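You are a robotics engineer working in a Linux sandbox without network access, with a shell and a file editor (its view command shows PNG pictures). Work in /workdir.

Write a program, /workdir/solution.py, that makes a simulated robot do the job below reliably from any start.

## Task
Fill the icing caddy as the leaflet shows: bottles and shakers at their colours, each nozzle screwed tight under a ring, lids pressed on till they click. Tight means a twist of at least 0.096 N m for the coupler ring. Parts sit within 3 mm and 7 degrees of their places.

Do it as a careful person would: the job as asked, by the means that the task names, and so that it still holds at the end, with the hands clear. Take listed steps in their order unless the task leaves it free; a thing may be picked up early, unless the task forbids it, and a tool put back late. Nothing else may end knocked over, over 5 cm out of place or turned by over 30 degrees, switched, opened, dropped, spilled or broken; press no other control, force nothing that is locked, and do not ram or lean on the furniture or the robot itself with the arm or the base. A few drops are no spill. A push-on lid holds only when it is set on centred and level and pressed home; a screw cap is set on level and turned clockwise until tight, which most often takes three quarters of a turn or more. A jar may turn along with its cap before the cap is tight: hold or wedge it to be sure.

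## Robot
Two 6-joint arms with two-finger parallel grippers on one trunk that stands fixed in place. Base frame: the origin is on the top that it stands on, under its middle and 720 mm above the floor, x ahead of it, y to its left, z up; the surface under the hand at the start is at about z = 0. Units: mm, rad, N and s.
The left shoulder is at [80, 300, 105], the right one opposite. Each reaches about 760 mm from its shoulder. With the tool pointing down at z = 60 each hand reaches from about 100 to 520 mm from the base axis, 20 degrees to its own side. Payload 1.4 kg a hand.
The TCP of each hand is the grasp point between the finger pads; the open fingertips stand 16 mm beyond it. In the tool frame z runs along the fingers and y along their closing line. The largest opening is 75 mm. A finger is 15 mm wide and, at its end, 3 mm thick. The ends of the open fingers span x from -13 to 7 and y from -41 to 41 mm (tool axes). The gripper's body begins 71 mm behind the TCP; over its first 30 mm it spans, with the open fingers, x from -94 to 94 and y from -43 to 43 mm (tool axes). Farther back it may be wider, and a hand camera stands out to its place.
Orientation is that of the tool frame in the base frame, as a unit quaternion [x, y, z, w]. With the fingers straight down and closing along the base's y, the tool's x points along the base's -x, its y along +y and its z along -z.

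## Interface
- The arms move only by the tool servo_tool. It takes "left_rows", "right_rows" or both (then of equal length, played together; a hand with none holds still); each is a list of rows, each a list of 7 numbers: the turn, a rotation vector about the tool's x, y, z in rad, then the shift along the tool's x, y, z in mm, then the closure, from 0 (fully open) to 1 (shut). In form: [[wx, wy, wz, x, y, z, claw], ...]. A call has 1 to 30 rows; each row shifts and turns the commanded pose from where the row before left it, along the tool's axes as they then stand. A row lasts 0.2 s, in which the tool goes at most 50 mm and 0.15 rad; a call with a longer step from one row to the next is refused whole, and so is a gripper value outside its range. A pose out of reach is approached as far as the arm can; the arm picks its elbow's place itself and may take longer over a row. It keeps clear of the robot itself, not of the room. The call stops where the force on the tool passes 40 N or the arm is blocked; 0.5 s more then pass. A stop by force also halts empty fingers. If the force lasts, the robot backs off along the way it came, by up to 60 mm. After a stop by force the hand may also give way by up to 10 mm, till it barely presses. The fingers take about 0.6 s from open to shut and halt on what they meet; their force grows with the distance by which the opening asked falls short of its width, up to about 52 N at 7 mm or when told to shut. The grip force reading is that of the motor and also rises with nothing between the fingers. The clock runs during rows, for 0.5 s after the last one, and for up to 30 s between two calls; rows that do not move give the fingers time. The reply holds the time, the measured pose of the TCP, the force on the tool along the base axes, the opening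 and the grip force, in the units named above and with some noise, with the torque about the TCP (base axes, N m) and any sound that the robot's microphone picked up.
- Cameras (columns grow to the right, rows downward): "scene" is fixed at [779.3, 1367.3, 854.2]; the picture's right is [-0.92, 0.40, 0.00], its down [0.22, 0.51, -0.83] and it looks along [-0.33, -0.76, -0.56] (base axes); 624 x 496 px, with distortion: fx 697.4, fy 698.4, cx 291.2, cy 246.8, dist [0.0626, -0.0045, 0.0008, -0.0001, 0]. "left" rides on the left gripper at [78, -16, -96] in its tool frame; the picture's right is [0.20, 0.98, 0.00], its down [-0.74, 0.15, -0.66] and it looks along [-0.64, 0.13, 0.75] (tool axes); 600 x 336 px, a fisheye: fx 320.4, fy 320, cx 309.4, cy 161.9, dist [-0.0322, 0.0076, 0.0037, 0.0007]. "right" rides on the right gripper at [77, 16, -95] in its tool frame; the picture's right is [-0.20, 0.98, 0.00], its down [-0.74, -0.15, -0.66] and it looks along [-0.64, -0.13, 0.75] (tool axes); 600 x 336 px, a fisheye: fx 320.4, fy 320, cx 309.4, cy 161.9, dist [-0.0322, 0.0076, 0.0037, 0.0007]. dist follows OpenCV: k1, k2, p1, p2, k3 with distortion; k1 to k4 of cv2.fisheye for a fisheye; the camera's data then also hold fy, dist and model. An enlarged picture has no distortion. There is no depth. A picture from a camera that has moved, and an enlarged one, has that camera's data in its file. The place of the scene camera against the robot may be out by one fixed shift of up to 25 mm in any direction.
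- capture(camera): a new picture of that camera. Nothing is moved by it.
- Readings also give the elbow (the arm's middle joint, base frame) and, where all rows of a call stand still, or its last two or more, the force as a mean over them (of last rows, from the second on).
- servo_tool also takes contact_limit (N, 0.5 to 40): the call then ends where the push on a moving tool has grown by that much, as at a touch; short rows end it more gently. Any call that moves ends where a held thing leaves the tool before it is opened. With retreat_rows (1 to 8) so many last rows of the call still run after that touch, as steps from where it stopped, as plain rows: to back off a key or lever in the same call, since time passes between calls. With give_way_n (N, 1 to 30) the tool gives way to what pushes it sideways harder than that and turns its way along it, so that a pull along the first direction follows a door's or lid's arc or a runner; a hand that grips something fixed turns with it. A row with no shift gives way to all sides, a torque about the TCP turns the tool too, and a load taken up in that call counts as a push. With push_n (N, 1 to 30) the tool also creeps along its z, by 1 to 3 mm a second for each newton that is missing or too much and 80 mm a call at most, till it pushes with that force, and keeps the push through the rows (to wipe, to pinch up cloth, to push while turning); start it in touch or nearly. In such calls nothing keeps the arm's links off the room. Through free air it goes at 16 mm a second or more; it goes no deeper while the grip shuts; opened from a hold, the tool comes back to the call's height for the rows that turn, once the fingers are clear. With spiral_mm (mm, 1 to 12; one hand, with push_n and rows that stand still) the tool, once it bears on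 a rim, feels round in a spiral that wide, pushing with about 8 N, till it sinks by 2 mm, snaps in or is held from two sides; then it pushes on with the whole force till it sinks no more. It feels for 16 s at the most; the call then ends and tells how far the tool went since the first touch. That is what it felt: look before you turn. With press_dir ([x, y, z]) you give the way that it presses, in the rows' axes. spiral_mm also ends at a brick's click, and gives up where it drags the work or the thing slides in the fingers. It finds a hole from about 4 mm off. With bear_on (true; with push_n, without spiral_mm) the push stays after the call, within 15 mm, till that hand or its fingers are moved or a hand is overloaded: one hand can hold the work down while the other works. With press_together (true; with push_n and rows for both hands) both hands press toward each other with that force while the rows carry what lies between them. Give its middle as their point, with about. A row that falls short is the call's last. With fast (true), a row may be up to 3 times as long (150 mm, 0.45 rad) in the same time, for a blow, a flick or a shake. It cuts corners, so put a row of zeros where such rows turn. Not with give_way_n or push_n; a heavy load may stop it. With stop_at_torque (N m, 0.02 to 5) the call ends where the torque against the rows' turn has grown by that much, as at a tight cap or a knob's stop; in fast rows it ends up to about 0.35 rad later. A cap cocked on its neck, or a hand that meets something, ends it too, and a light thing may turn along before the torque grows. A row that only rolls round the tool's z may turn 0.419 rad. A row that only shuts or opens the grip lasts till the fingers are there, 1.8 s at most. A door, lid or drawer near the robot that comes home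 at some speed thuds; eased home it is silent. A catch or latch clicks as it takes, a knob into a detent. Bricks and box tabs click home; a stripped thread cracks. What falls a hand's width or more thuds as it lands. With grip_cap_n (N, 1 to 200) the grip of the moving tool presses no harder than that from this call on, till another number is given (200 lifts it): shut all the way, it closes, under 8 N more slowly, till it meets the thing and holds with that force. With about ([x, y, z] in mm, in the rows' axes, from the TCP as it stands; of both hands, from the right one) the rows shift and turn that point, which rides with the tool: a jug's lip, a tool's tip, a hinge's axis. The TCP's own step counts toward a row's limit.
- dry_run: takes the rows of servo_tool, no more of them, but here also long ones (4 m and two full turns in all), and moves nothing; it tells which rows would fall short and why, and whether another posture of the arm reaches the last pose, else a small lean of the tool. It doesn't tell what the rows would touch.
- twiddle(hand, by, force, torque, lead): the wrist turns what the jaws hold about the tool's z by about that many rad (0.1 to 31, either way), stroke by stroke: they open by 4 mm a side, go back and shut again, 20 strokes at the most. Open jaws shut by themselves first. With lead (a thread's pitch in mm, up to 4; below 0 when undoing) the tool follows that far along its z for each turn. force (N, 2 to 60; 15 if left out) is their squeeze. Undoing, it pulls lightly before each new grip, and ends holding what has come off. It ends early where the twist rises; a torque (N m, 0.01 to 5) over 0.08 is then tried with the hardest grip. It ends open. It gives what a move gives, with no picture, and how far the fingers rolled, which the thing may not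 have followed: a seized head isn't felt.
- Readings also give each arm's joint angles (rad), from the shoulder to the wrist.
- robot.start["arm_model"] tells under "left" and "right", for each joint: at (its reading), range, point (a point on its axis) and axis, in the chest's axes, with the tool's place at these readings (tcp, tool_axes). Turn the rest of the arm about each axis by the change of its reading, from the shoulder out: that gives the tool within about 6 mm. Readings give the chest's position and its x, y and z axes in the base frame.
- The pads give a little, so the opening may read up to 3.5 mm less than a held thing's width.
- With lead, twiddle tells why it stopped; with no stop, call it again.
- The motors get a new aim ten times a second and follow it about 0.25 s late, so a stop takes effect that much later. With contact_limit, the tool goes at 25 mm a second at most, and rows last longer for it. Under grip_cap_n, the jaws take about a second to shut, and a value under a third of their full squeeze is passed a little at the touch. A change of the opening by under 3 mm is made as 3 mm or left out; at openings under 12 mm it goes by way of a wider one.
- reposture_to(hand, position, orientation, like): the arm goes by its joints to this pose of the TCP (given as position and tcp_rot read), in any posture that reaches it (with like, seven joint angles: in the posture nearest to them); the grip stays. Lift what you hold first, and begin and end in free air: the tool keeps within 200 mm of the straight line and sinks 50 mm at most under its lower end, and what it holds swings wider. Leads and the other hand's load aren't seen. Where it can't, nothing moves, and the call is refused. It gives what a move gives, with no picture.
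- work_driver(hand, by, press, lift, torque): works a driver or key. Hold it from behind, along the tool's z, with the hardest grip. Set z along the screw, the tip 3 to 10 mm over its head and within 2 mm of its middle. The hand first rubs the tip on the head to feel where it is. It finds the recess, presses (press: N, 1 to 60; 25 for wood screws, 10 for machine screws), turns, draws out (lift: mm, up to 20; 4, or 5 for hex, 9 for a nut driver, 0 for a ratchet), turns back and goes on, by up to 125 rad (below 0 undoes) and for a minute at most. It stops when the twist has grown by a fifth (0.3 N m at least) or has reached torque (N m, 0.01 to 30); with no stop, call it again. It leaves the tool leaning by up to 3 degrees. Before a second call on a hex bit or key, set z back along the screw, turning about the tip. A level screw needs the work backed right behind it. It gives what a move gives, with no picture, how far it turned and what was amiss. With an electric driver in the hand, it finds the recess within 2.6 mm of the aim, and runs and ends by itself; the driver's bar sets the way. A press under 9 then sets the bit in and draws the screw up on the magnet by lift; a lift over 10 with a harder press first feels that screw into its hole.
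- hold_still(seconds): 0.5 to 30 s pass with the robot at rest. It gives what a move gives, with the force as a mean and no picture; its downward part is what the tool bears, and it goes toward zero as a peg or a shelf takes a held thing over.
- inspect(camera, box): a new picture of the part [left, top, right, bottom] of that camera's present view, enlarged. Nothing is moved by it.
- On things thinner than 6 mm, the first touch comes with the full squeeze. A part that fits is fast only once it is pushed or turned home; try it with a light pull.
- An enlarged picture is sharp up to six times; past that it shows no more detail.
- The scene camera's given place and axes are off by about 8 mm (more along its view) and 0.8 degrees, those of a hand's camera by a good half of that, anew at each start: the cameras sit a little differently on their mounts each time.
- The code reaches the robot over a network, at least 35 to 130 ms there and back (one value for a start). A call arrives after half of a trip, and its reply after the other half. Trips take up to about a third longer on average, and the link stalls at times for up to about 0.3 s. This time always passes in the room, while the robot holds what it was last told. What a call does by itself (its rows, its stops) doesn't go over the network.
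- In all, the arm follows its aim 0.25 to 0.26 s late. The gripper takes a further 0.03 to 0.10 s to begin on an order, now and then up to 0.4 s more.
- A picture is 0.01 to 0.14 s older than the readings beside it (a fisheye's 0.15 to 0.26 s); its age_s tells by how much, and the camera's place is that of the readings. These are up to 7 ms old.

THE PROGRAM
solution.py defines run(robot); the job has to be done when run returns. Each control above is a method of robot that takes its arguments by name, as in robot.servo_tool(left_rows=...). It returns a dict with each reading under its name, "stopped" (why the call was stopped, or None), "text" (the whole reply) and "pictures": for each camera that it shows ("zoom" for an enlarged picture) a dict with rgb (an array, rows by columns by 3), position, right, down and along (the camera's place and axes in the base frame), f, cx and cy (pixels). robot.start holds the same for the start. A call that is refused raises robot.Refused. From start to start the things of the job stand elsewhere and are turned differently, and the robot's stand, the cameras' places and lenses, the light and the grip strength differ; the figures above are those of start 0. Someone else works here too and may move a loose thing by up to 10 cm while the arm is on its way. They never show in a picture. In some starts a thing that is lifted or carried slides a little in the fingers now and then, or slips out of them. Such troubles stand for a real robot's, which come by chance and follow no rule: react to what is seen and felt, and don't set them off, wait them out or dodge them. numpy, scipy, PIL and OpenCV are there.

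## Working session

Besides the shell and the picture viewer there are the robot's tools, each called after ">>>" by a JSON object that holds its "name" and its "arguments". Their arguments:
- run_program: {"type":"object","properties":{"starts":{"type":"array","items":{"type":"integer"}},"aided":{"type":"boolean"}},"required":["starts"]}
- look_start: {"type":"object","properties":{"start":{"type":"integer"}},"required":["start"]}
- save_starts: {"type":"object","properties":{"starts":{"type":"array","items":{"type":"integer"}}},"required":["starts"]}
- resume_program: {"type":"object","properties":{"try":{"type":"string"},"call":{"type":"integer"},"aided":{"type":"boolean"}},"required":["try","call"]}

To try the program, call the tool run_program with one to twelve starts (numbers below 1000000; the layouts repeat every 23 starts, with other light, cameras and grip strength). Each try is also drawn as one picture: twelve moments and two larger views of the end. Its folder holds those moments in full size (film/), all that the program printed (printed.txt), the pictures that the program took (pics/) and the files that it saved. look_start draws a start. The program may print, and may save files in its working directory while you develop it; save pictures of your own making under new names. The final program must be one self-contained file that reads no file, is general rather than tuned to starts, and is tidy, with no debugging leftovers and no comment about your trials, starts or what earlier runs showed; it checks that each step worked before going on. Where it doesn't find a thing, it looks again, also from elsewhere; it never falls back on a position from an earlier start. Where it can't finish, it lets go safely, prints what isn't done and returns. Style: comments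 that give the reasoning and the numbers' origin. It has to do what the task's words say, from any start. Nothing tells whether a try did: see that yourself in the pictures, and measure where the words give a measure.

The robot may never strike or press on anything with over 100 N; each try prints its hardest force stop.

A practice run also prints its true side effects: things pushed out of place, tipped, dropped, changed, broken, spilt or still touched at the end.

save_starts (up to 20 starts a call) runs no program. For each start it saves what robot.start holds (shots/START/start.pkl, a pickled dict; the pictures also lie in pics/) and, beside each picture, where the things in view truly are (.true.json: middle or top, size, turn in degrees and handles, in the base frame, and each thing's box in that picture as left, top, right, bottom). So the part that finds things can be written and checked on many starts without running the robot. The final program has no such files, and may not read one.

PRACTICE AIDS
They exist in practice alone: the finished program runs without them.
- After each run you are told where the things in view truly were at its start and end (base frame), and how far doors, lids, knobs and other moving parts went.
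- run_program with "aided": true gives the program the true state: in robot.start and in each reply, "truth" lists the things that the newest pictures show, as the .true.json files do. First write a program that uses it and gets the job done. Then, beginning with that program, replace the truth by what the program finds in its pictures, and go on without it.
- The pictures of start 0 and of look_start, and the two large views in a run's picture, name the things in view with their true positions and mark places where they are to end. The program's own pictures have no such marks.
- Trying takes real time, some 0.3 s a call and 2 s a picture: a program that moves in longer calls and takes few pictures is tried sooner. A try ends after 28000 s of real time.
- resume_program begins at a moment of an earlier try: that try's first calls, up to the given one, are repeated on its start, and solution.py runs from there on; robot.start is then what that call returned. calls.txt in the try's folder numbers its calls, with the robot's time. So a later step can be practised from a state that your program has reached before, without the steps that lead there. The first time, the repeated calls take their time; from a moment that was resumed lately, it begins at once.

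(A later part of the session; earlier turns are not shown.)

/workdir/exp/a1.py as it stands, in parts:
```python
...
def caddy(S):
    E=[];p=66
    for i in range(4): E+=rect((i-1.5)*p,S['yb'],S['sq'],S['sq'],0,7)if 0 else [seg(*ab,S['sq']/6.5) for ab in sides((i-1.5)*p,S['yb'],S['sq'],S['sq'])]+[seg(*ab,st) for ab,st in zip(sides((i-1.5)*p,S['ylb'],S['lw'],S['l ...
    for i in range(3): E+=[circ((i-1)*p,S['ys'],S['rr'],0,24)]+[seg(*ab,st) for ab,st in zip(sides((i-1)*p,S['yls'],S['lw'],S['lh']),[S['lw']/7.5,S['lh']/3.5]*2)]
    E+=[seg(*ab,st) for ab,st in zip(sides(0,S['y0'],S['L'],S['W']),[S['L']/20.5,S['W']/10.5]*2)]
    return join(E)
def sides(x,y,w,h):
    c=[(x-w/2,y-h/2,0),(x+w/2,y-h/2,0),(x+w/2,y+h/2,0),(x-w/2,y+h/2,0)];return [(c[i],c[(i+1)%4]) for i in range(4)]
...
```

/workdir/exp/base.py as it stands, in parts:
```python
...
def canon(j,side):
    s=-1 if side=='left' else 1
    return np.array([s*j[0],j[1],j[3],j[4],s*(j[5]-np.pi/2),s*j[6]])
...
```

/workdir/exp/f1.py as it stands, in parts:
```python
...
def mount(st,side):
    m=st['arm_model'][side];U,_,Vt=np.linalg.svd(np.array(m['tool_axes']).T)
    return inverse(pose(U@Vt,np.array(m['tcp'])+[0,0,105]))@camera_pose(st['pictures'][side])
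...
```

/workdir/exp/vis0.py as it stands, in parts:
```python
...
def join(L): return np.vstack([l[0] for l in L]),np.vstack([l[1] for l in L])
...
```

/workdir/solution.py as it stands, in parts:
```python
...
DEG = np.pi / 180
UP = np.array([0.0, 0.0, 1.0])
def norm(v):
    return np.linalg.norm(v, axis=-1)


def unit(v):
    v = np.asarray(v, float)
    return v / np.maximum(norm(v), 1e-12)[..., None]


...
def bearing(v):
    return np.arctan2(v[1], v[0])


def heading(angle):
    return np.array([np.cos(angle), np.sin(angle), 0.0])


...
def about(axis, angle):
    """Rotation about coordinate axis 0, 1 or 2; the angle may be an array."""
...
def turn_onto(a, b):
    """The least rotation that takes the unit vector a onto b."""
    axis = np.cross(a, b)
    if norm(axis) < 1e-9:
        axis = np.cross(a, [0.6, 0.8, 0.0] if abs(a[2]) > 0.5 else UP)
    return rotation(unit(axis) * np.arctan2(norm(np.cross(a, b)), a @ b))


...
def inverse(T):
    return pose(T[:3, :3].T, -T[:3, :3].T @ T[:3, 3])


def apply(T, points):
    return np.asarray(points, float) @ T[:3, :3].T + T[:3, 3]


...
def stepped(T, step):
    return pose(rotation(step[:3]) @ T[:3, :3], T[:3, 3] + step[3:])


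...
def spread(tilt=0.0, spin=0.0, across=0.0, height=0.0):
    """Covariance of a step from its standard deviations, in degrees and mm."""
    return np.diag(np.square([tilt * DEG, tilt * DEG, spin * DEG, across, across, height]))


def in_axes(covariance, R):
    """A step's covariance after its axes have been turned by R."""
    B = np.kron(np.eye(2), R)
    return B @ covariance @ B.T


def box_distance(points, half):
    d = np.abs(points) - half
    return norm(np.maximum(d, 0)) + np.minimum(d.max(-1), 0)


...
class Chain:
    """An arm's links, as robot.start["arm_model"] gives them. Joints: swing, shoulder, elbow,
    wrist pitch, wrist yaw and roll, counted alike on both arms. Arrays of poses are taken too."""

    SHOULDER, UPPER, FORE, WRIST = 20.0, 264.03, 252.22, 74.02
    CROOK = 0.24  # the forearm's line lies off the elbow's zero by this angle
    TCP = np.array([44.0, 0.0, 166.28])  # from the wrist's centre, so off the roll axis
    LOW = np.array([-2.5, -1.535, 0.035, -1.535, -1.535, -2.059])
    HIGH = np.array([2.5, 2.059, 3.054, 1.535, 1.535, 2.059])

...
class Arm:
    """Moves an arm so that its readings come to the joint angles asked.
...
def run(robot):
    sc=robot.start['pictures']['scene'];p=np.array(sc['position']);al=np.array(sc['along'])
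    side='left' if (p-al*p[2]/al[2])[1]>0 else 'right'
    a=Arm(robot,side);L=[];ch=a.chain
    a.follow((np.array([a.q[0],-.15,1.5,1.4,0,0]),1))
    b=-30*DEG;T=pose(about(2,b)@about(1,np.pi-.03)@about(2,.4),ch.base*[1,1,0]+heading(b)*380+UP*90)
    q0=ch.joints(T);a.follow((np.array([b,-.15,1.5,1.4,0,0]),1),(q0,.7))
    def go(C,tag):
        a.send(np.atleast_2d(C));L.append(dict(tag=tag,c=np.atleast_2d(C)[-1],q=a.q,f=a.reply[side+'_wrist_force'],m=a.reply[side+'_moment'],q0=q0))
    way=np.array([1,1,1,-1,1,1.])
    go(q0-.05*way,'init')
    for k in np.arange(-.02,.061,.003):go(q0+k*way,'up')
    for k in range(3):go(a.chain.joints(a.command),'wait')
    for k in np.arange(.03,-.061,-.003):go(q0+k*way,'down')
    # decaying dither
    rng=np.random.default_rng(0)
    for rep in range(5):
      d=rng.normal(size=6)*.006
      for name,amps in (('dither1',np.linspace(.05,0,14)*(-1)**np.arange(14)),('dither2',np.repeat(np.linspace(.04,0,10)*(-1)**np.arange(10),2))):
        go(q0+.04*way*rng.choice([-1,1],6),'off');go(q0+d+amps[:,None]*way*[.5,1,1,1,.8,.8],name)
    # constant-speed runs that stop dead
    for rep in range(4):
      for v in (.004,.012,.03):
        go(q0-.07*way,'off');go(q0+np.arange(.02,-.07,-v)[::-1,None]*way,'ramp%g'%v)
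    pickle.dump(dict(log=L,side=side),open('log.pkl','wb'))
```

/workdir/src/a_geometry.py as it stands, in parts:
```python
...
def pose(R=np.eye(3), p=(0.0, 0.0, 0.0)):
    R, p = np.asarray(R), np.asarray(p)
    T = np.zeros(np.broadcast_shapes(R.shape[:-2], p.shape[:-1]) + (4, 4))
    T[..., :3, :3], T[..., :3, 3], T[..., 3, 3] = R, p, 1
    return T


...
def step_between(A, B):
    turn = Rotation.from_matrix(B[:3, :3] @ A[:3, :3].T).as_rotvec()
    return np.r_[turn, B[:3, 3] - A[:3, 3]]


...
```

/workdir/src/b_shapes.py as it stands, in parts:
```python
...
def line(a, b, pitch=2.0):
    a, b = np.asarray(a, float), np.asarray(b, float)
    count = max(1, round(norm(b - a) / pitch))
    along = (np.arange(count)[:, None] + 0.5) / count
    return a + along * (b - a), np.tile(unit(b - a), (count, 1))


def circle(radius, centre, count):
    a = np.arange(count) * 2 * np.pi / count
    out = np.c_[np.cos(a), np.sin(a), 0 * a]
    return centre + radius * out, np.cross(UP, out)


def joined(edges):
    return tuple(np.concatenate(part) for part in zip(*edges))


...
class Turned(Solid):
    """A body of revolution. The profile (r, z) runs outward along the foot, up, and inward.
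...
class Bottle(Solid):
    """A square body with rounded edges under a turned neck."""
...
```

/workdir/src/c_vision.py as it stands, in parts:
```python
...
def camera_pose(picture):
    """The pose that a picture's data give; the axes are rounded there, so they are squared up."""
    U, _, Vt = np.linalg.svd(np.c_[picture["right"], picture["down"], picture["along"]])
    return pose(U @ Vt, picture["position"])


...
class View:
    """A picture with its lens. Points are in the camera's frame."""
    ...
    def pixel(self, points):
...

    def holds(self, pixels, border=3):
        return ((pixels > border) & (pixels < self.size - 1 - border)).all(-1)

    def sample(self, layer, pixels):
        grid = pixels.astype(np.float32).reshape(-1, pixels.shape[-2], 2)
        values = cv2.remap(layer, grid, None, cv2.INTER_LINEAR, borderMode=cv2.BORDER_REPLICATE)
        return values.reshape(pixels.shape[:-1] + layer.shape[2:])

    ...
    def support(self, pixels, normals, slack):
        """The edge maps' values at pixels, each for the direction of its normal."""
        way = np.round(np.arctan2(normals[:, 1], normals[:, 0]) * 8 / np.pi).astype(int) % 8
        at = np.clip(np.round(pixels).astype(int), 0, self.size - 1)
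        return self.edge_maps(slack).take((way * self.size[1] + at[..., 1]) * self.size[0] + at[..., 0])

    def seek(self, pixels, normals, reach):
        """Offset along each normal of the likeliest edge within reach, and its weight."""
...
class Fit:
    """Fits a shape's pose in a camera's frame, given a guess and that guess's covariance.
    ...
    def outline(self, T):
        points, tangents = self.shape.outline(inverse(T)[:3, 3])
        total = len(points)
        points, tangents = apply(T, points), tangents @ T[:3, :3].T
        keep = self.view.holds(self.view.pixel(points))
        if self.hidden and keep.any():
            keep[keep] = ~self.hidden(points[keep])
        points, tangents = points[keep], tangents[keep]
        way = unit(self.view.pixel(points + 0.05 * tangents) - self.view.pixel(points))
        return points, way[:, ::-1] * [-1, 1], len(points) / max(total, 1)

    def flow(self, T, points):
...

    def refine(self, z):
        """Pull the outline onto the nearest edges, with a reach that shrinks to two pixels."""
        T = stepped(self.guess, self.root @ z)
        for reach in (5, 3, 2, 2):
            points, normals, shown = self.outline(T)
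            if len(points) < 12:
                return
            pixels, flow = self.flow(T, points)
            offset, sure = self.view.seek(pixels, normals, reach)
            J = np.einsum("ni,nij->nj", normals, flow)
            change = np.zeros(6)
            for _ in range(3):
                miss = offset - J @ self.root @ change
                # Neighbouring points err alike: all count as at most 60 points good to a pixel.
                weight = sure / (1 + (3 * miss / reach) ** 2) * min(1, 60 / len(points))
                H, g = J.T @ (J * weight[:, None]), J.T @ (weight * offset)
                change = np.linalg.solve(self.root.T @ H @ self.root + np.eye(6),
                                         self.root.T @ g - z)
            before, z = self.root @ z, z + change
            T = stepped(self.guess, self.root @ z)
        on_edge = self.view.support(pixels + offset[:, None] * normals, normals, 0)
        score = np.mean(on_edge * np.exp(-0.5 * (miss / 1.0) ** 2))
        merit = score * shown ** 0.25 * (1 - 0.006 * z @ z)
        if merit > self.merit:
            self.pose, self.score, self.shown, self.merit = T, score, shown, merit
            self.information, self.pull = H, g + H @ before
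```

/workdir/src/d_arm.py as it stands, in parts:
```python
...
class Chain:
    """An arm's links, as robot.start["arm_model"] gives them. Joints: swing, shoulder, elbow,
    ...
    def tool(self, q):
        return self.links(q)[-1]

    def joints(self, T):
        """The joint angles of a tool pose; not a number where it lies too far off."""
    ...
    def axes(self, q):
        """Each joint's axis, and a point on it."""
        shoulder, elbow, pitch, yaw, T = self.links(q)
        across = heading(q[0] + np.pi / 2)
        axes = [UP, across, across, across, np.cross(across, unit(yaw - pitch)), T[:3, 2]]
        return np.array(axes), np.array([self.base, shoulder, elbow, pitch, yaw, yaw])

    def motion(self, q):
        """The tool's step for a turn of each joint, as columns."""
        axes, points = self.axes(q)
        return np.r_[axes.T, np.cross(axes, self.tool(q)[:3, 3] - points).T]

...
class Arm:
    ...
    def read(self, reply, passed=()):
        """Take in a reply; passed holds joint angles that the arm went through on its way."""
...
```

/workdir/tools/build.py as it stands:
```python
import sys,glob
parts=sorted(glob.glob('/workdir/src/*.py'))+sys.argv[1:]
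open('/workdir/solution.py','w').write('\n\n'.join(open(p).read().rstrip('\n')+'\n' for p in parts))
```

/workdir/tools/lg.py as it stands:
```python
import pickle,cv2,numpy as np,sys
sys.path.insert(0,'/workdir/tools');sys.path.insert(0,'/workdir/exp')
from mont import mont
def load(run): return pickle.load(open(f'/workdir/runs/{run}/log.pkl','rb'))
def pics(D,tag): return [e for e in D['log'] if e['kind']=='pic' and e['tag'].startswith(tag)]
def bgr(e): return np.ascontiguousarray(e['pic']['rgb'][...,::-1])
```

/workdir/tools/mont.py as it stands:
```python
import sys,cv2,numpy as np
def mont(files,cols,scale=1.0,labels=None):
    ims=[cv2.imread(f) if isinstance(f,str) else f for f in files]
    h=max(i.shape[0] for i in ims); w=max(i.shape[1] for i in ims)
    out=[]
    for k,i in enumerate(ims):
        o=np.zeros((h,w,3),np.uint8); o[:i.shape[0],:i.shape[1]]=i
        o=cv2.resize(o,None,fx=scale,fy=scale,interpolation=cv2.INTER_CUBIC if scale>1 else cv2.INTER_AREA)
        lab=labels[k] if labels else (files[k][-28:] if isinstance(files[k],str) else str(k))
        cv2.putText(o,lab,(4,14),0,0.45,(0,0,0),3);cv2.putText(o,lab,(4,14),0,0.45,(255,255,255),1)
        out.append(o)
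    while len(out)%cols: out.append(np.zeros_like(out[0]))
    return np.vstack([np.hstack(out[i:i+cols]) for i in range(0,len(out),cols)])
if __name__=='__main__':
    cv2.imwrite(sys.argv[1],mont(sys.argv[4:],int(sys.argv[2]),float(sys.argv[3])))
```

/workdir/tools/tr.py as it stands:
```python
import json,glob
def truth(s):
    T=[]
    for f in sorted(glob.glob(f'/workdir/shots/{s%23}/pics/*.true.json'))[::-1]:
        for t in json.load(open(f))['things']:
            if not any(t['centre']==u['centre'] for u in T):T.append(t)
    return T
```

```bash
cd /workdir; python3 - <<'E'
import sys;sys.path.insert(0,'tools')
from lg import *
np.set_printoptions(precision=1,suppress=True,linewidth=200)
for run in('010_start2','010_start3'):
    L=load(run)['log'];print(run)
    for tag in('up','wait','down'):
        E=[e for e in L if e['tag']==tag];print(tag,'cmd  ',' '.join('%4.0f'%x for x in [(e['c']-e['q0'])[0]*1e3 for e in E]))
        for j in range(6):print('   j%d     '%(j+1),' '.join('%4.0f'%x for x in [(e['q']-e['q0'])[j]*1e3*(-1 if j==3 else 1) for e in E]))
    for tag in sorted({e['tag'] for e in L if e['tag'][:4] in('dith','ramp')}):
        X=np.array([(e['c']-e['q'])*1e3 for e in L if e['tag']==tag]);print(tag,X.mean(0),X.std(0))
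E
```

```text
010_start2
up cmd    -20  -17  -14  -11   -8   -5   -2    1    4    7   10   13   16   19   22   25   28   31   34   37   40   43   46   49   52   55   58
   j1       -32  -32  -23  -21  -17  -13  -12   -8    1    2    2    5    9   10   11   20   19   22   24   33   33   35   41   42   42   49   48
   j2       -29  -29  -28  -28  -27  -28  -26  -18  -20  -17  -15   -8   -1   -2   -1   -0   -0   13   14   17   17   18   25   30   29   35   37
   j3       -11  -12  -13  -13  -14  -12  -12  -13   -7   -6   -1    2    2   12   18   21   29   29   29   31   32   30   31   34   38   41   41
   j4       -19  -18  -21  -20  -17  -15  -12  -12   -5   -3   -0    4    4   13   16   20   27   28   28   30   31   34   36   38   43   46   46
   j5       -30  -30  -26  -23  -21  -17  -18  -14   -6   -2   -1   -1    2    4    7   17   17   18   18   28   28   28   37   35   37   43   41
   j6       -37  -37  -28  -24  -20  -18  -19  -13   -4   -1   -1    4    4    5    9   15   16   19   22   23   30   32   33   36   39   45   43
wait cmd     58   58   58
   j1        48   49   50
   j2        37   37   39
   j3        42   42   40
   j4        47   47   45
   j5        41   41   44
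   j6        43   43   44
down cmd     30   27   24   21   18   15   12    9    6    3    0   -3   -6   -9  -12  -15  -18  -21  -24  -27  -30  -33  -36  -39  -42  -45  -48  -51  -54  -57  -60
   j1        41   34   33   29   30   22   20   17   16   12    8    5   -2   -2   -3   -6  -11  -12  -17  -18  -19  -24  -27  -28  -31  -36  -37  -41  -46  -47  -50
   j2        38   37   36   38   37   34   37   35   35   32   31   31   28   22   21   18   13   14    8    6    0    1    2   -2  -12  -13  -16  -14  -26  -26  -28
   j3        38   37   40   35   28   31   22   23   11   13   13   10    9    7    2   -1   -1   -5   -6  -13  -11  -22  -31  -33  -36  -40  -37  -49  -46  -48  -48
   j4        38   33   32   28   22   22   15   16    8    9    8    2   -0   -3   -9   -9  -10  -17  -17  -21  -20  -28  -35  -37  -41  -43  -43  -55  -52  -54  -54
   j5        40   38   38   36   38   30   30   22   22   18   16   12    8    5    5    1   -2   -1   -6  -11  -11  -18  -20  -22  -26  -31  -33  -34  -39  -41  -41
   j6        42   42   40   33   34   32   30   25   21   16   11   11    6    5    4   -0   -6   -9   -9  -12  -13  -20  -23  -23  -25  -31  -35  -37  -38  -38  -45
dither1 [-1.4 -2.3 -4.2 -1.  -2.6  0.5] [0.8 5.2 5.2 4.6 1.1 2.9]
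dither2 [-0.5 -6.6 -1.1 -1.9 -2.  -0.3] [3.  7.4 4.1 3.2 0.5 3.5]
ramp0.004 [  6.2  17.6  17.9 -15.6  11.   10.9] [1.7 5.9 8.1 5.4 1.  1.8]
ramp0.012 [  6.   15.4  17.7 -15.   13.3  13.8] [1.1 2.5 3.4 1.3 2.4 1.9]
ramp0.03 [  5.9  10.1  22.2 -24.2  18.5  22.1] [2.  2.2 6.7 5.1 1.4 0.9]
010_start3
up cmd    -20  -17  -14  -11   -8   -5   -2    1    4    7   10   13   16   19   22   25   28   31   34   37   40   43   46   49   52   55   58
   j1       -28  -26  -22  -20  -18  -13  -12  -10   -5   -4   -2    5    6    7   15   15   16   21   24   25   32   33   35   40   41   47   47
   j2       -14  -16  -16  -15  -12  -15  -15  -15  -13  -13  -11   -5   -4   -6   -7   -3    1    6   11   12   12   14   27   32   30   33   31
   j3       -40  -33  -32  -24  -20  -15   -9   -8  -10   -2   -1   -2   -2   14   17   21   23   24   24   26   35   35   36   36   42   41   49
   j4       -39  -33  -31  -27  -23  -18  -12  -11  -10   -6   -5   -5   -1   10   15   17   19   19   21   26   33   33   33   34   39   38   46
   j5       -29  -29  -25  -22  -24  -18  -18  -18   -9   -9   -7    0    2    2   10   11   11   18   20   22   26   26   27   34   36   42   44
   j6       -34  -26  -25  -23  -21  -16  -15  -13   -4   -5   -2    2    3    5   12   11   16   22   23   26   30   29   31   41   45   46   47
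wait cmd     58   58   58
   j1        48   48   48
   j2        32   32   32
   j3        48   49   50
   j4        47   47   48
   j5        44   44   44
   j6        47   47   47
down cmd     30   27   24   21   18   15   12    9    6    3    0   -3   -6   -9  -12  -15  -18  -21  -24  -27  -30  -33  -36  -39  -42  -45  -48  -51  -54  -57  -60
   j1        40   39   35   33   26   24   21   20   15   11    9    3    3   -1   -2   -5  -11  -12  -15  -17  -23  -25  -29  -30  -34  -35  -40  -42  -45  -48  -49
   j2        32   33   32   33   31   32   30   30   30   31   30   31   28   27   25   16   17   16   11   12    8    5   -9  -12   -9  -13  -12  -15  -18  -18  -24
   j3        46   43   44   39   30   29   24   25   24   18   13    4    1   -2   -3   -1   -5  -13  -15  -20  -18  -18  -20  -18  -32  -30  -34  -34  -40  -47  -50
   j4        42   39   37   33   28   27   23   23   19   15   11    2    0   -2   -3   -0   -6  -16  -17  -24  -24  -25  -26  -24  -34  -35  -38  -40  -43  -49  -52
   j5        38   38   38   38   34   28   25   25   20   18   20   12   11    7    7    4   -4   -6   -9  -11  -13  -17  -21  -24  -28  -28  -32  -33  -38  -42  -43
   j6        39   40   39   38   26   24   20   19   16   14   12    8    1   -3   -4   -6   -8  -11  -11  -14  -17  -26  -30  -31  -34  -34  -35  -37  -47  -48  -48
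dither1 [-1.  -2.4 -3.5 -0.5 -2.1  0.6] [1.2 4.2 5.  4.1 0.8 0.9]
dither2 [-1.2 -2.6 -2.2 -2.5 -0.6 -0.4] [2.9 5.6 3.8 2.9 1.5 4. ]
ramp0.004 [  9.9  21.1  12.3 -15.4  14.9  13.2] [1.  3.3 5.2 3.  1.  1.8]
ramp0.012 [  9.9  19.3  14.8 -18.2  16.2  13.2] [1.4 5.2 7.5 4.9 1.9 3.5]
ramp0.03 [  6.9  18.   10.8 -20.8  20.   17.8] [1.9 3.8 4.7 1.8 1.6 1.9]
```

```bash
cd /workdir; head -c 900 runs/010_start3/calls.txt; echo; python3 - <<'E'
import sys;sys.path.insert(0,'tools')
from lg import *
for f in('src/a_geometry.py','src/d_arm.py'):exec(open(f).read())
np.set_printoptions(precision=1,suppress=True,linewidth=200)
D=load('010_start3');L=D['log'];ch=Chain(D['side'])
E=[e for e in L if e['tag'] in('up','wait')]
for a,e in zip(E[7:],E[8:]):
    s=step_between(ch.tool(a['q']),ch.tool(e['q']));c=step_between(ch.tool(a['c']),ch.tool(e['c']))
    ax,pt=ch.axes(e['q']);J=ch.motion(e['q']);tau=J.T@np.r_[np.array(e['m']),np.array(e['f'])*1e-3]
    print(s[:3]*1e3,s[3:],' cmd',c[:3]*1e3,c[3:],'tau',np.round(tau*10,1),'lag',(e['c']-e['q'])*1e3)
D=load('007_start3');X=[]
from base import canon
for e in D['log']:
    if e['kind']=='pic' and e['tag']=='caddy' or 1:
        r=e['r'];T=pose(Rotation.from_quat(r['left_tcp_rot']).as_matrix(),r['left_position']);qj=canon(r['left_joint angles'],'left');X.append(np.r_[(ch.joints(T)-qj)*1e3,ch.tool(qj)[:3,3]-T[:3,3]])
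print(np.std(X,0),np.mean(X,0))
E
```

```text
1 2.8 s servo_tool
2 8.2 s servo_tool
3 9.0 s servo_tool
4 9.8 s servo_tool
5 10.6 s servo_tool
6 11.4 s servo_tool
7 12.2 s servo_tool
8 13.0 s servo_tool
9 13.7 s servo_tool
10 14.5 s servo_tool
11 15.3 s servo_tool
12 16.2 s servo_tool
13 17.0 s servo_tool
14 17.8 s servo_tool
15 18.5 s servo_tool
16 19.3 s servo_tool
17 20.1 s servo_tool
18 20.9 s servo_tool
19 21.9 s servo_tool
20 22.6 s servo_tool
21 23.4 s servo_tool
22 24.2 s servo_tool
23 25.0 s servo_tool
24 25.8 s servo_tool
25 26.6 s servo_tool
26 27.3 s servo_tool
27 28.1 s servo_tool
28 28.9 s servo_tool
29 29.7 s servo_tool
30 30.5 s servo_tool
31 31.2 s servo_tool
32 32.0 s servo_tool
33 32.8 s servo_tool
34 33.7 s servo_tool
35 34.5 s servo_tool
36 35.3 s servo_tool
37 36.0 s servo_tool
38 36.9 s servo_tool
39 37.7 s servo_tool
40 38.5 s servo_tool
41 39.3 s servo_tool
42 40.1 s servo_tool
43 40.8 s servo_tool
44 41.6 s 
[-7.1  3.5 -4.6] [ 1.2  0.4 -0.5]  cmd [-0.9  4.1 -0.1] [ 0.4  0.7 -1.9] tau [-2.4 -2.2 -4.9 -3.5  0.7  0. ] lag [  9.1  17.1  14.1 -14.   13.4   7.9]
[1.7 3.6 1.8] [-0.6  0.7 -2. ]  cmd [-0.9  4.1 -0.1] [ 0.4  0.7 -1.9] tau [-1.2 -2.   0.9  2.5  0.6 -0.3] lag [ 11.1  19.9   8.9 -12.7  16.   11.7]
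[-0.9  2.7 -0. ] [ 0.3  0.6 -0.9]  cmd [-0.9  4.1 -0.1] [ 0.4  0.7 -1.9] tau [ 2.1  0.5  4.   4.1 -1.2 -0.2] lag [ 11.6  21.4  10.6 -14.6  16.7  12.3]
[-2.7  8.1  2.6] [ 0.9  1.3 -2.1]  cmd [-0.9  4.1 -0.1] [ 0.3  0.7 -1.9] tau [-0.5 -4.5 -1.4  1.9 -0.1 -0.5] lag [  7.9  18.3  14.5 -17.8  13.   11.4]
[-2.7 -0.9 -0. ] [ 0.9 -0.3 -0.7]  cmd [-1.   4.1 -0. ] [ 0.3  0.7 -1.9] tau [-0.4 -2.6 -0.3  1.8 -0.2 -0. ] lag [  9.6  19.6  17.8 -17.2  14.1  13.1]
[ 0.9  1.8 -1.8] [-0.8  0.7 -2.9]  cmd [-1.   4.1 -0. ] [ 0.3  0.7 -1.9] tau [-4.  -5.7 -2.2  2.1  1.2 -0.7] lag [12.3 25.4  4.7 -8.8 16.9 14. ]
[-8.1  1.8  1.7] [ 1.5  1.6 -0.5]  cmd [-1.   4.1 -0. ] [ 0.3  0.7 -1.9] tau [-0.7 -2.7 -1.4  0.6 -0.1 -0.4] lag [ 6.8 29.3  5.1 -7.5 11.9 10.5]
[ 2.7  5.4 -0. ] [-0.5 -0.1 -2.6]  cmd [-1.  4. -0.] [ 0.3  0.7 -1.9] tau [-2.8 -1.8 -0.2  1.1  0.7 -0.7] lag [10.5 27.6  4.4 -8.  14.3 14.1]
[ 1.8  3.5 -2.7] [ 0.3  0.8 -1.9]  cmd [-1.1  4.  -0. ] [ 0.3  0.7 -1.9] tau [-0.9 -0.5  1.   1.5  0.2 -0.4] lag [11.5 27.1  4.8 -8.9 16.9 12.5]
[-2.7  8.  -1.9] [ 0.3  1.  -2. ]  cmd [-1.1  4.  -0. ] [ 0.3  0.7 -1.9] tau [-2.3 -4.1 -4.  -0.9  0.9 -0.8] lag [  9.7  25.4   6.9 -11.8  13.3   8.9]
[-0.   4.5  1.7] [ 0.5  0.3 -2. ]  cmd [-1.1  4.   0. ] [ 0.3  0.7 -1.9] tau [-3.3 -4.7 -3.8 -0.5  1.3 -1.1] lag [ 10.4  22.7  10.3 -13.5  13.9  11.3]
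[-2.7 -0.9 -1.8] [ 0.9  0.  -1.2]  cmd [-1.1  4.   0. ] [ 0.3  0.7 -1.9] tau [-1.2 -2.2 -2.4 -0.9  0.3 -0.5] lag [ 11.7  24.6  10.8 -10.7  15.1  10.9]
[-2.7  3.6  2.6] [ 0.5  2.2 -2. ]  cmd [-1.2  4.   0. ] [ 0.3  0.7 -1.9] tau [-3.3 -4.1 -2.1  0.9  0.9 -0.9] lag [ 7.6 28.4  4.6 -7.1 13.8  9.5]
[0.9 1.8 1.8] [ 0.   0.1 -0.7]  cmd [-1.2  4.   0. ] [ 0.2  0.7 -1.9] tau [-1.3 -4.6 -2.3  1.   0.6 -0.6] lag [ 10.2  29.2   7.8 -10.2  16.7  13.9]
[ 6.2 12.5 -0.2] [-0.2  0.8 -5.1]  cmd [-1.2  4.   0. ] [ 0.2  0.7 -1.9] tau [-1.2 -0.9  0.8  1.5  0.5 -0.7] lag [ 11.4  18.9   9.6 -12.6  18.7  14.9]
[-3.6  6.2 -4.5] [ 0.9  1.2 -1.7]  cmd [-1.2  4.   0.1] [ 0.2  0.7 -1.9] tau [-1.  -0.   4.5  4.7  0.3 -0.9] lag [  8.8  17.1  13.2 -15.2  15.5   7.8]
[-1.8  0.9 -2.7] [-0.2  0.3 -1.1]  cmd [-1.3  4.   0.1] [ 0.2  0.7 -1.9] tau [-4.7 -3.9 -3.3 -0.5  1.9 -0.4] lag [ 10.9  21.5   9.7 -13.1  16.5   7.2]
[-4.4  4.5  4.5] [ 0.6  1.1 -0.6]  cmd [-1.3  4.   0.1] [ 0.2  0.8 -1.9] tau [-0.1 -0.1  0.7  0.9 -0.2 -0.2] lag [  8.1  22.4  13.6 -16.7  13.4   8.7]
[-2.7 -0.9  0. ] [ 0.  -0.2 -1.4]  cmd [-1.3  4.   0.1] [ 0.2  0.8 -1.9] tau [-0.1 -4.9 -2.7  0.8 -0.1 -0.5] lag [ 10.7  26.8   9.2 -11.7  14.5  11.4]
[0. 0. 0.] [ 0.2  0.  -0.2]  cmd [-0. -0. -0.] [ 0. -0.  0.] tau [-3.5 -0.6  1.2  1.8  1.2 -0.5] lag [ 10.5  26.    9.7 -11.4  14.5  11.2]
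[ 0.  0. -0.] [ 0.   0.1 -0.1]  cmd [-0. -0. -0.] [ 0. -0. -0.] tau [-2.6 -3.5 -1.1  1.6  0.6 -0.2] lag [ 10.3  26.2   9.  -10.9  14.5  11. ]
[ 0.  0. -0.] [-0.   0.1 -0.2]  cmd [-0. -0. -0.] [ 0. -0.  0.] tau [-2.7 -2.8 -1.4  0.6  1.2  0. ] lag [ 10.1  26.3   8.  -10.   14.5  10.8]
[0.98 1.03 1.2  1.02 0.8  1.01 0.2  0.29 0.24] [-0.13  0.09 -0.09  0.22  0.16  0.39  0.05  0.04 -0.  ]
```

```bash
cd /workdir
cat >> src/b_shapes.py <<'E'


def rectangle(centre, half, pitch):
    corners = np.add(centre, np.array([[1, 1, 0], [-1, 1, 0], [-1, -1, 0], [1, -1, 0]]) * [*half, 0])
    return joined([line(a, b, pitch) for a, b in zip(corners, np.roll(corners, -1, 0))])


class Board:
    """A flat slab whose upper face's border shows: the mat, or the leaflet."""

    def __init__(self, length, width, height):
        self.half = np.array([length, width, height]) / 2
        self.radius, self.height = norm(self.half[:2]), height
        self.border = rectangle(UP * height, self.half[:2], 7)

    def distance(self, points):
        return box_distance(points - UP * self.half, self.half)

    def outline(self, eye):
        return self.border


class Caddy(Board):
    """The block with a row of square pockets and a row of round ones, each above its label."""

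    def __init__(self, k=1.0, height=25.0):
        super().__init__(267.3 * k, 135.9 * k, height)
        self.floor, self.square, self.round = 4.0, 21.65 * k, 17.5 * k
        self.squares = np.array([[x * k, 35 * k, height] for x in (-99, -33, 33, 99)])
        self.rounds = np.array([[x * k, -31 * k, height] for x in (-66, 0, 66)])
        self.labels = np.vstack([self.squares - [0, 31.5 * k, 0], self.rounds - [0, 27.1 * k, 0]])
        self.border = joined([self.border]
                             + [rectangle(p, (self.square,) * 2, 7) for p in self.squares]
                             + [circle(self.round, p, 16) for p in self.rounds]
                             + [rectangle(p, (17.65 * k, 5.75 * k), 5) for p in self.labels])

    def distance(self, points):
        plan = points[..., None, :2]
        wall = np.minimum(np.abs(plan - self.squares[:, :2]).max(-1).min(-1) - self.square,
                          norm(plan - self.rounds[:, :2]).min(-1) - self.round)
        return np.maximum(super().distance(points), -np.maximum(wall, self.floor - points[..., 2]))


class Gripper:
    """The gripper in the tool's frame, as measured in the cameras' pictures."""

    TIP, FRONT = 16.0, 6.9  # the fingertips' z; the x of the fingers' straight side
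    radius, height = 95.0, -90.0  # a ball round fingers and body, as for the other shapes
    # Corners of a finger, with y counted outward from the opening, and the edges that show.
    CORNERS = np.array([[6.77, 2.55, 16], [6.92, 7.25, -11.24], [6.6, 24.94, -53],
                        [-5.82, -0.18, 16], [-53.76, 2.24, -39], [6.23, 0.07, 16]])
    EDGES = ((0, 1), (1, 2), (3, 4), (5, 3))

    def __init__(self, opening):
        self.opening = opening

    @staticmethod
    def thickness(z):
        return np.interp(z, [-53, -11.2, 16], [25, 7.25, 2.55])

    @staticmethod
    def back(z):
        return np.interp(z, [-52, -48, 16], [-88, -62, -5.8])

    def distance(self, points):
        x, y, z = np.moveaxis(points, -1, 0)
        y = np.abs(y) - self.opening / 2
        finger = np.max([-y, y - self.thickness(z), x - self.FRONT, 0.75 * (self.back(z) - x),
                         z - self.TIP, -75 - z], 0)
        return np.minimum(finger, box_distance(points - [-41, 0, -85], [50, 44, 16]))

    def outline(self, eye):
        edges = []
        for side, (i, j) in itertools.product((-1, 1), self.EDGES):
            a, b = (self.CORNERS[[i, j]] + [0, self.opening / 2, 0]) * [1, side, 1]
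            edges.append(line(a + 0.08 * (b - a), b - 0.12 * (b - a), 2.5))
        return joined(edges)

    def balls(self, camera):
        """Balls (x, y, z, radius) that stand for the hand; the fingers are a skin of points."""
        balls = []
        for z in (16, 11, 5, -2, -11, -20, -30, -40, -51):
            across = np.linspace(self.back(z), self.FRONT, int(2 - self.back(z) / 6.5))
            skin = [(x, self.thickness(z)) for x in across] + [(x, 0) for x in across[[0, -1]]]
            balls += [(x, side * (y + self.opening / 2), z, 0) for x, y in skin for side in (-1, 1)]
        balls += itertools.product(np.linspace(-80, -2, 5), (-32, -11, 11, 32), [-81], [13])
        balls += [(-44, 0, z, 31) for z in (-110, -135)]  # the roll motor
        lens = camera + [10, 0, -3]
        balls += [(*p, 7) for p in np.linspace([-16, 0, -118], lens, 8)] + [(*lens, 16)]
        return np.array(balls, float)


# The parts, with their sizes as measured in close pictures (their outer sizes are round numbers).
BOTTLE = Bottle(40, 62, 3.7, Turned(
    [(0, 62), (12.3, 62), (12.3, 77.5), (7.9, 77.5), (7.9, 84.5), (6.35, 86), (0, 86)],
    creases=[1], marks=[(5, (0, 0, 86))]))
NOZZLE = Turned([(0, 0), (11.77, 0), (11.77, 1.7), (9.68, 1.7), (9.68, 11), (3.6, 32), (0, 32)],
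                creases=[1, 2, 3, 5], marks=[(2.3, (0, 0, 32))])
RING = Turned([(13, 0), (17.05, 0), (17.05, 15), (10.45, 15), (10.45, 11), (13, 11)],
              creases=[1, 2, 3])
SHAKER = Turned([(0, 0), (14.9, 0), (16, 1.1), (16, 42.7), (14.9, 43.8), (14, 43.8), (14, 49.6),
                 (11.6, 52), (0, 52)], creases=[5], marks=[(11.6, (0, 0, 52))])
LID = Turned([(0, 0), (17, 0), (17, 11.6), (15.6, 13), (0, 13)], creases=[1],
             marks=[(1.65, UP * 13 + 7.1 * (k > 0) * heading(k * np.pi / 4)) for k in range(9)])
E
python3 - <<'E'
s=open('/workdir/src/c_vision.py').read()
a=s.index("    def refine(self, z):")
s=s[:a]+'''    def refine(self, z):
        """Pull the outline onto the nearest edges, with a reach that shrinks to two pixels."""
        T = stepped(self.guess, self.root @ z)
        for reach in (5, 3, 2, 2):
            if reach > 2:
                points, normals, shown = self.outline(T)
                if len(points) < 12:
                    return
                on_body = apply(inverse(T), points)
            pixels, flow = self.flow(T, apply(T, on_body))
            offset, sure = self.view.seek(pixels, normals, reach)
            J = np.einsum("ni,nij->nj", normals, flow)
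            change = np.zeros(6)
            for _ in range(3):
                miss = offset - J @ self.root @ change
                # Neighbouring points err alike: all count as at most 60 points good to a pixel.
                weight = sure / (1 + (3 * miss / reach) ** 2) * min(1, 60 / len(points))
                H, g = J.T @ (J * weight[:, None]), J.T @ (weight * offset)
                change = np.linalg.solve(self.root.T @ H @ self.root + np.eye(6),
                                         self.root.T @ g - z)
            before, z = self.root @ z, z + change
            T = stepped(self.guess, self.root @ z)
        on_edge = self.view.support(pixels + offset[:, None] * normals, normals, 0)
        score = np.mean(on_edge * np.exp(-0.5 * miss ** 2))
        merit = score * shown ** 0.25 * (1 - 0.006 * z @ z)
        if merit > self.merit:
            self.pose, self.score, self.shown, self.merit = T, score, shown, merit
            self.information, self.pull = H, g + H @ before
'''
s=s.replace('''        points, tangents = self.shape.outline(inverse(T)[:3, 3])
        total = len(points)
        points, tangents = apply(T, points), tangents @ T[:3, :3].T
        keep = self.view.holds(self.view.pixel(points))
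        if self.hidden and keep.any():
            keep[keep] = ~self.hidden(points[keep])
        points, tangents = points[keep], tangents[keep]
        way = unit(self.view.pixel(points + 0.05 * tangents) - self.view.pixel(points))
        return points, way[:, ::-1] * [-1, 1], len(points) / max(total, 1)
''','''        points, pixels, normals = self.view.outline(self.shape, T)
        keep = self.view.holds(pixels)
        if self.hidden and keep.any():
            keep[keep] = ~self.hidden(points[keep])
        return points[keep], normals[keep], keep.sum() / max(len(keep), 1)
''')
s=s.replace('''    def holds(self, pixels, border=3):''','''    def outline(self, shape, T):
        """A shape's outline at the pose T: points, their pixels, and the normals there."""
        points, tangents = shape.outline(inverse(T)[:3, 3])
        points, tangents = apply(T, points), tangents @ T[:3, :3].T
        keep = np.abs((tangents * unit(points)).sum(1)) < 0.93  # not where seen end on
        points, tangents = points[keep], tangents[keep]
        pixels = self.pixel(points)
        return points, pixels, unit(self.pixel(points + 0.05 * tangents) - pixels)[:, ::-1] * [-1, 1]

    def holds(self, pixels, border=3):''')
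open('/workdir/src/c_vision.py','w').write(s)
E
cat > src/e_world.py <<'E'
# ---------------------------------------------------------------------------------------------
# What is where: one Kalman filter for the arm's errors, the camera's mount and all the things
# ---------------------------------------------------------------------------------------------
class Thing:
    """Something with a pose in its parent's frame (the base frame if it has none)."""

    def __init__(self, shape, index):
        self.shape, self.index = shape, index
        self.parent, self.local = None, np.eye(4)
        self.score, self.colour = 0.0, None


class World:
    """The tool truly lies some degrees off its reading. That is put down to the joints: each has
    an offset, bends under its load, has play, and a slack that changes as the arm moves on.
    The first 24 states are these; then come six for each thing, as a step of its pose."""

    # Expected values and spreads in degrees (per N m for the bending), from views of the caddy.
    EXPECTED = np.array([[0] * 6, [0, 0.12, 0.12, 0.7, 0.7, 0], [0.12, 0, 0, 0.2, 0.25, 0.6], [0] * 6])
    SPREADS = np.array([[0.5, 1.5, 1.5, 2.5, 2.5, 2.5], [0, 0.1, 0.1, 0.6, 0.6, 0],
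                        [0.08, 0.05, 0.05, 0.15, 0.15, 0.3], [0.08, 0.1, 0.1, 0.15, 0.15, 0.25]])

    def __init__(self, arm, start):
        self.arm, self.chain, self.things = arm, arm.chain, []
        self.errors = self.EXPECTED.ravel() * DEG
        self.P = np.diag((self.SPREADS.ravel() * DEG) ** 2)
        arm.on_move = self.moved
        self.hand = Thing(Gripper(arm.opening), None)
        model = start["arm_model"][arm.side]
        U, _, Vt = np.linalg.svd(np.transpose(model["tool_axes"]))
        tool = pose(U @ Vt, model["tcp"] + UP * self.chain.base)
        self.given_mount = inverse(tool) @ camera_pose(start["pictures"][arm.side])
        # The task's figures for how a hand's camera sits on its mount.
        self.camera = self.add(None, self.given_mount, spread(0.35, 0.35, 4.5, 4.5), self.hand)
        self.things.clear()

    def add(self, shape, local, covariance, parent=None):
        thing = Thing(shape, slice(len(self.P), len(self.P) + 6))
        self.P = np.pad(self.P, (0, 6))
        self.things.append(thing)
        self.put(thing, local, covariance, parent)
        return thing

    def put(self, thing, local, covariance, parent=None):
        """Forget what was known of a thing's pose, and give it this one."""
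        thing.parent, thing.local = parent, local
        self.P[thing.index] = self.P[:, thing.index] = 0
        self.P[thing.index, thing.index] = covariance

    def loosen(self, thing, covariance):
        self.P[thing.index, thing.index] += covariance

    def moved(self, travel, play_taken_up):
        """The slack is a new one after about half a radian of travel, or where play changes sides."""
        keep = np.exp(-travel / 0.5 - 0.1 * play_taken_up)
        self.errors[18:] *= keep
        self.P[18:24] *= keep[:, None]
        self.P[:, 18:24] *= keep
        self.P[18:24, 18:24] += np.diag((1 - keep ** 2) * (self.SPREADS[3] * DEG) ** 2)

    def error_terms(self, q, play):
        return np.hstack([np.eye(6), np.diag(self.chain.load(q)), -np.diag(play), np.eye(6)])

    def true_joints(self, q):
        return q + self.error_terms(q, self.arm.play) @ self.errors

    def read_joints(self, true):
        """The readings at which the joints truly have these angles."""
        return 2 * true - self.true_joints(true)

    def pose(self, thing):
        if thing is self.hand:
            return self.chain.tool(self.true_joints(self.arm.q))
        return self.pose(thing.parent) @ thing.local if thing.parent else thing.local

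    def sensitivity(self, thing):
        """The step of a thing's pose in the base frame for a change of each state."""
        J = np.zeros((6, len(self.P)))
        if thing is self.hand:
            q = self.arm.q
            J[:, :24] = self.chain.motion(self.true_joints(q)) @ self.error_terms(q, self.arm.play)
            return J
        R = np.eye(3)
        if thing.parent:
            R, J = self.pose(thing.parent)[:3, :3], self.sensitivity(thing.parent)
            J[3:] += np.cross(J[:3].T, R @ thing.local[:3, 3]).T
        J[:, thing.index] += np.kron(np.eye(2), R)
        return J

    def relative(self, thing, to):
        """A thing's pose in another's frame, and how it depends on the states."""
        A, B, JA, JB = self.pose(to), self.pose(thing), self.sensitivity(to), self.sensitivity(thing)
        JA[3:] += np.cross(JA[:3].T, B[:3, 3] - A[:3, 3]).T
        return inverse(A) @ B, np.kron(np.eye(2), A[:3, :3].T) @ (JB - JA)

    def correct(self, change):
        self.errors += change[:24]
        for thing in self.things + [self.camera]:
            thing.local = stepped(thing.local, change[thing.index])

    def update(self, thing, to, guess, information, pull):
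        """Take in a measurement of a relative pose, given in information form about a guess."""
        done = np.zeros(len(self.P))
        for _ in range(2):
            T, J = self.relative(thing, to)
            gain = self.P @ J.T @ np.linalg.inv(np.eye(6) + information @ J @ self.P @ J.T)
            change = gain @ (pull - information @ (step_between(guess, T) - J @ done))
            self.correct(change - done)
            done = change
        self.P -= gain @ information @ J @ self.P
        self.P = (self.P + self.P.T) / 2

    def cover(self, but):
        """A test of which points in the camera's frame lie behind things other than these."""
        camera = self.pose(self.camera)
        self.hand.shape.opening = self.arm.opening
        others = [(t.shape, inverse(camera) @ self.pose(t))
                  for t in self.things + [self.hand] if t not in but]

        def hidden(points):
            length, rays, covered = norm(points), unit(points), np.zeros(len(points), bool)
            for shape, T in others:
                middle, size = apply(T, UP * shape.height / 2), np.hypot(shape.radius, shape.height / 2)
                along = rays @ middle
                near = (middle @ middle - along ** 2 < (size + 2) ** 2) & (along - size < length - 2)
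                if near.any():
                    end = np.minimum(along + size, length - 2)[near, None]
                    at = end - (end - along[near, None] + size) * np.linspace(0, 1, 26) ** 1.5
                    gap = shape.distance(apply(inverse(T), rays[near, None] * at[..., None]))
                    # A margin for the other's own edge, but none where the two things touch.
                    covered[near] |= (gap < np.minimum(0.2 * (length[near, None] - at) - 0.8, 1.5)).any(1)
            return covered
        return hidden

    def fit(self, view, thing, tries=3):
        guess, J = self.relative(thing, self.camera)
        return Fit(view, thing.shape, guess, J @ self.P @ J.T + self.noise(thing, guess),
                   self.cover([thing]), tries)

    @staticmethod
    def noise(thing, T):
        """What no fit gets below: a shape's size is known to some 0.1 mm, and so its distance."""
        size = thing.shape.radius
        middle = apply(T, UP * thing.shape.height / 2)
        floor = spread(0.06 + 6 / size, 0.06 + 6 / size, 0.15, norm(middle) * (0.001 + 0.08 / size))
        return in_axes(floor, turn_onto(UP, unit(middle)))

    def accept(self, thing, fit):
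        soften = np.linalg.inv(np.eye(6) + fit.information @ self.noise(thing, fit.guess))
        self.update(thing, self.camera, fit.guess, soften @ fit.information, soften @ fit.pull)
E
cat > tools/dev.py <<'E'
import sys,glob,time,pickle,types
sys.path.insert(0,'/workdir/tools')
from lg import *
from tr import truth
for f in sorted(glob.glob('/workdir/src/*.py')):exec(compile(open(f).read(),f,'exec'))
np.set_printoptions(precision=2,suppress=True,linewidth=200)
def paint(v):return np.ascontiguousarray(v.rgb[...,::-1]).clip(0,255).astype(np.uint8)
def dots(o,u,col=(255,0,255),r=8):
    for p in u:
        if abs(p).max()<5000: cv2.circle(o,(int(p[0]*8),int(p[1]*8)),r,col,-1,cv2.LINE_AA,3)
    return o
SH={'icing bottle':BOTTLE,'icing nozzle':NOZZLE,'coupler ring':RING,'sprinkle shaker':SHAKER,'shaker lid':LID}
E
cat > exp/h1.py <<'E'
exec(open('tools/dev.py').read())
def setup(run,k=1,h=25):
    D=load(run);s=int(run.split('start')[1]);arm=Arm(types.SimpleNamespace(start=D['start']),D['side']);W=World(arm,D['start'])
    def at(e):
        v=View(e['pic']);q=arm.chain.joints(v.given@inverse(W.given_mount));W.moved(np.abs(q-arm.q).sum(),np.abs(arm.play-e['play']));arm.q,arm.play,arm.opening=q,e['play'],e['opening'];W.hand.shape.opening=arm.opening;return v
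    v=at(pics(D,'fingers')[0]);f=W.fit(v,W.hand);W.accept(W.hand,f)
    p,yaw={0:((375,144),-135),3:((375,144),-135),2:((317,-486),-90)}[s]
    C=W.add(Caddy(k,h),pose(about(2,yaw*DEG),[*p,6]),spread(0,3,12,3))
    for t in truth(s):
        if t['tilt']==0 and t['name']!='shaker lid':
            sh=SH[t['name']];W.add(sh,pose(about(2,t['yaw']*DEG),[*t['centre'][:2],t['foot_top_z'][0]]),spread(0,1,.4,.2))
    return D,W,C,at,f.score
if __name__=='__main__':
  for run in('009_start0','009_start2','009_start3'):
    for k in(1,65/66):
        D,W,C,at,fs=setup(run,k);ims=[];E=pics(D,'survey');sc=[]
        for e in E[4:5]+E[4:8]+E:
            v=at(e)
            for t in W.things:
                T,_=W.relative(t,W.camera)
                if not v.holds(v.pixel(T[:3,3])) or (t is not C and not sc): continue
                f=W.fit(v,t)
                if f.score>.45 and f.shown>.5:
                    W.accept(t,f)
                    if t is C:sc.append(f.score)
        print(run,round(k,3),'finger',round(fs,2),'caddy',C.local[:3,3],round(bearing(C.local[:3,0])/DEG,1),np.mean(sc).round(3),'mount',step_between(W.given_mount,W.camera.local)*[57,57,57,1,1,1],'off',W.errors[:12]/DEG)
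E
time python3 exp/h1.py
```

```text
009_start0 1 finger 0.74 caddy [375.37 137.01  -0.72] -135.2 0.82 mount [-0.18  0.08  0.03 -1.41 -1.72 -5.56] off [ 0.68 -0.09 -0.57  0.07  1.86  1.55  0.    0.02  0.08  1.01  0.73  0.  ]
009_start0 0.985 finger 0.74 caddy [375.28 139.72   4.44] -135.0 0.839 mount [-0.19  0.08  0.02 -1.42 -1.76 -5.57] off [ 0.74  0.22 -0.77  0.22  1.79  1.46  0.    0.    0.08  0.98  0.82  0.  ]
009_start2 1 finger 0.81 caddy [ 313.82 -490.08    3.19] -90.2 0.789 mount [-0.02  0.09 -0.06 -7.25  1.39  5.13] off [-0.4   0.34 -1.77  0.85 -0.38  1.2   0.    0.11  0.1   1.17  0.71  0.  ]
009_start2 0.985 finger 0.81 caddy [ 315.24 -485.22    5.28] -89.9 0.82 mount [ 0.05  0.05 -0.01 -7.22  1.61  5.33] off [-0.37  0.18 -0.31  0.02 -0.56  1.11  0.    0.01  0.09  1.01  0.53  0.  ]
009_start3 1 finger 0.74 caddy [375.78 139.05   1.2 ] -135.1 0.781 mount [-0.12 -0.22 -0.14  1.65 -0.46 -4.29] off [-0.73  0.4  -0.62  0.56 -1.81 -1.77  0.   -0.01  0.08  0.67  0.56  0.  ]
009_start3 0.985 finger 0.74 caddy [375.56 141.16   6.56] -134.9 0.797 mount [-0.1  -0.06 -0.14  1.39 -0.43 -4.57] off [-0.61  0.14 -0.73  0.75 -1.9  -1.77  0.    0.06  0.09  0.52  0.72  0.  ]
real	0m11.129s
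user	0m21.174s
sys	0m0.364s
```

```bash
cd /workdir; export OPENBLAS_NUM_THREADS=1; cat > exp/h2.py <<'E'
exec(open('exp/h1.py').read().split("if __name__")[0])
out=[];keep={}
for run in('009_start0','009_start2','009_start3'):
    D,W,C,at,fs=setup(run,65/66,24);E=pics(D,'survey');V=[]
    for n,e in enumerate(E[4:5]+E[4:8]+E):
        v=at(e)
        for t in W.things:
            T,_=W.relative(t,W.camera)
            if not v.holds(v.pixel(T[:3,3])) or (t is not C and n==0): continue
            f=W.fit(v,t)
            if f.score>.45 and f.shown>.5:W.accept(t,f)
        if n>=5:V.append((v,W.pose(W.camera)))
    F=pose(C.local[:3,:3],[*C.local[:2,3],0]);keep[run]=[(v.rgb.astype(np.uint8),v.f,v.centre,inverse(F)@c) for v,c in V]
    x,y=np.meshgrid(np.arange(-550,450.),np.arange(230,-220.,-1));P=apply(F,np.stack([x,y,0*x+6],-1));acc=np.zeros(x.shape+(3,));best=np.full(x.shape,1e9)
    for v,c in V:
        u=v.pixel(apply(inverse(c),P));d=norm(u-[300,120])+1e9*(~v.holds(u)|(u[...,1]>215+np.abs(u[...,0]-305)*1.2)|(u[...,1]>400));im=v.sample(v.rgb,u);m=d<np.minimum(best,1e8);acc[m]=im[m];best[m]=d[m]
    o=np.ascontiguousarray(acc[...,::-1]).astype(np.uint8)
    for g in range(-500,450,50):cv2.line(o,(g+550,0),(g+550,450),(255,0,0) if g%100==0 else(255,200,0),1) if g in(-450,-400,-350,250,300,350) else 0
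    for g in (-150,-100,100,150):cv2.line(o,(0,230-g),(1000,230-g),(255,0,0),1)
    out.append(o);print(C.local[:3,3])
pickle.dump(keep,open('exp/h2.pkl','wb'));cv2.imwrite('v/a.png',np.vstack(out))
E
python3 exp/h2.py
```

```text
[375.26 139.74   5.14]
[ 315.29 -485.1     6.08]
[375.61 141.24   7.46]
```

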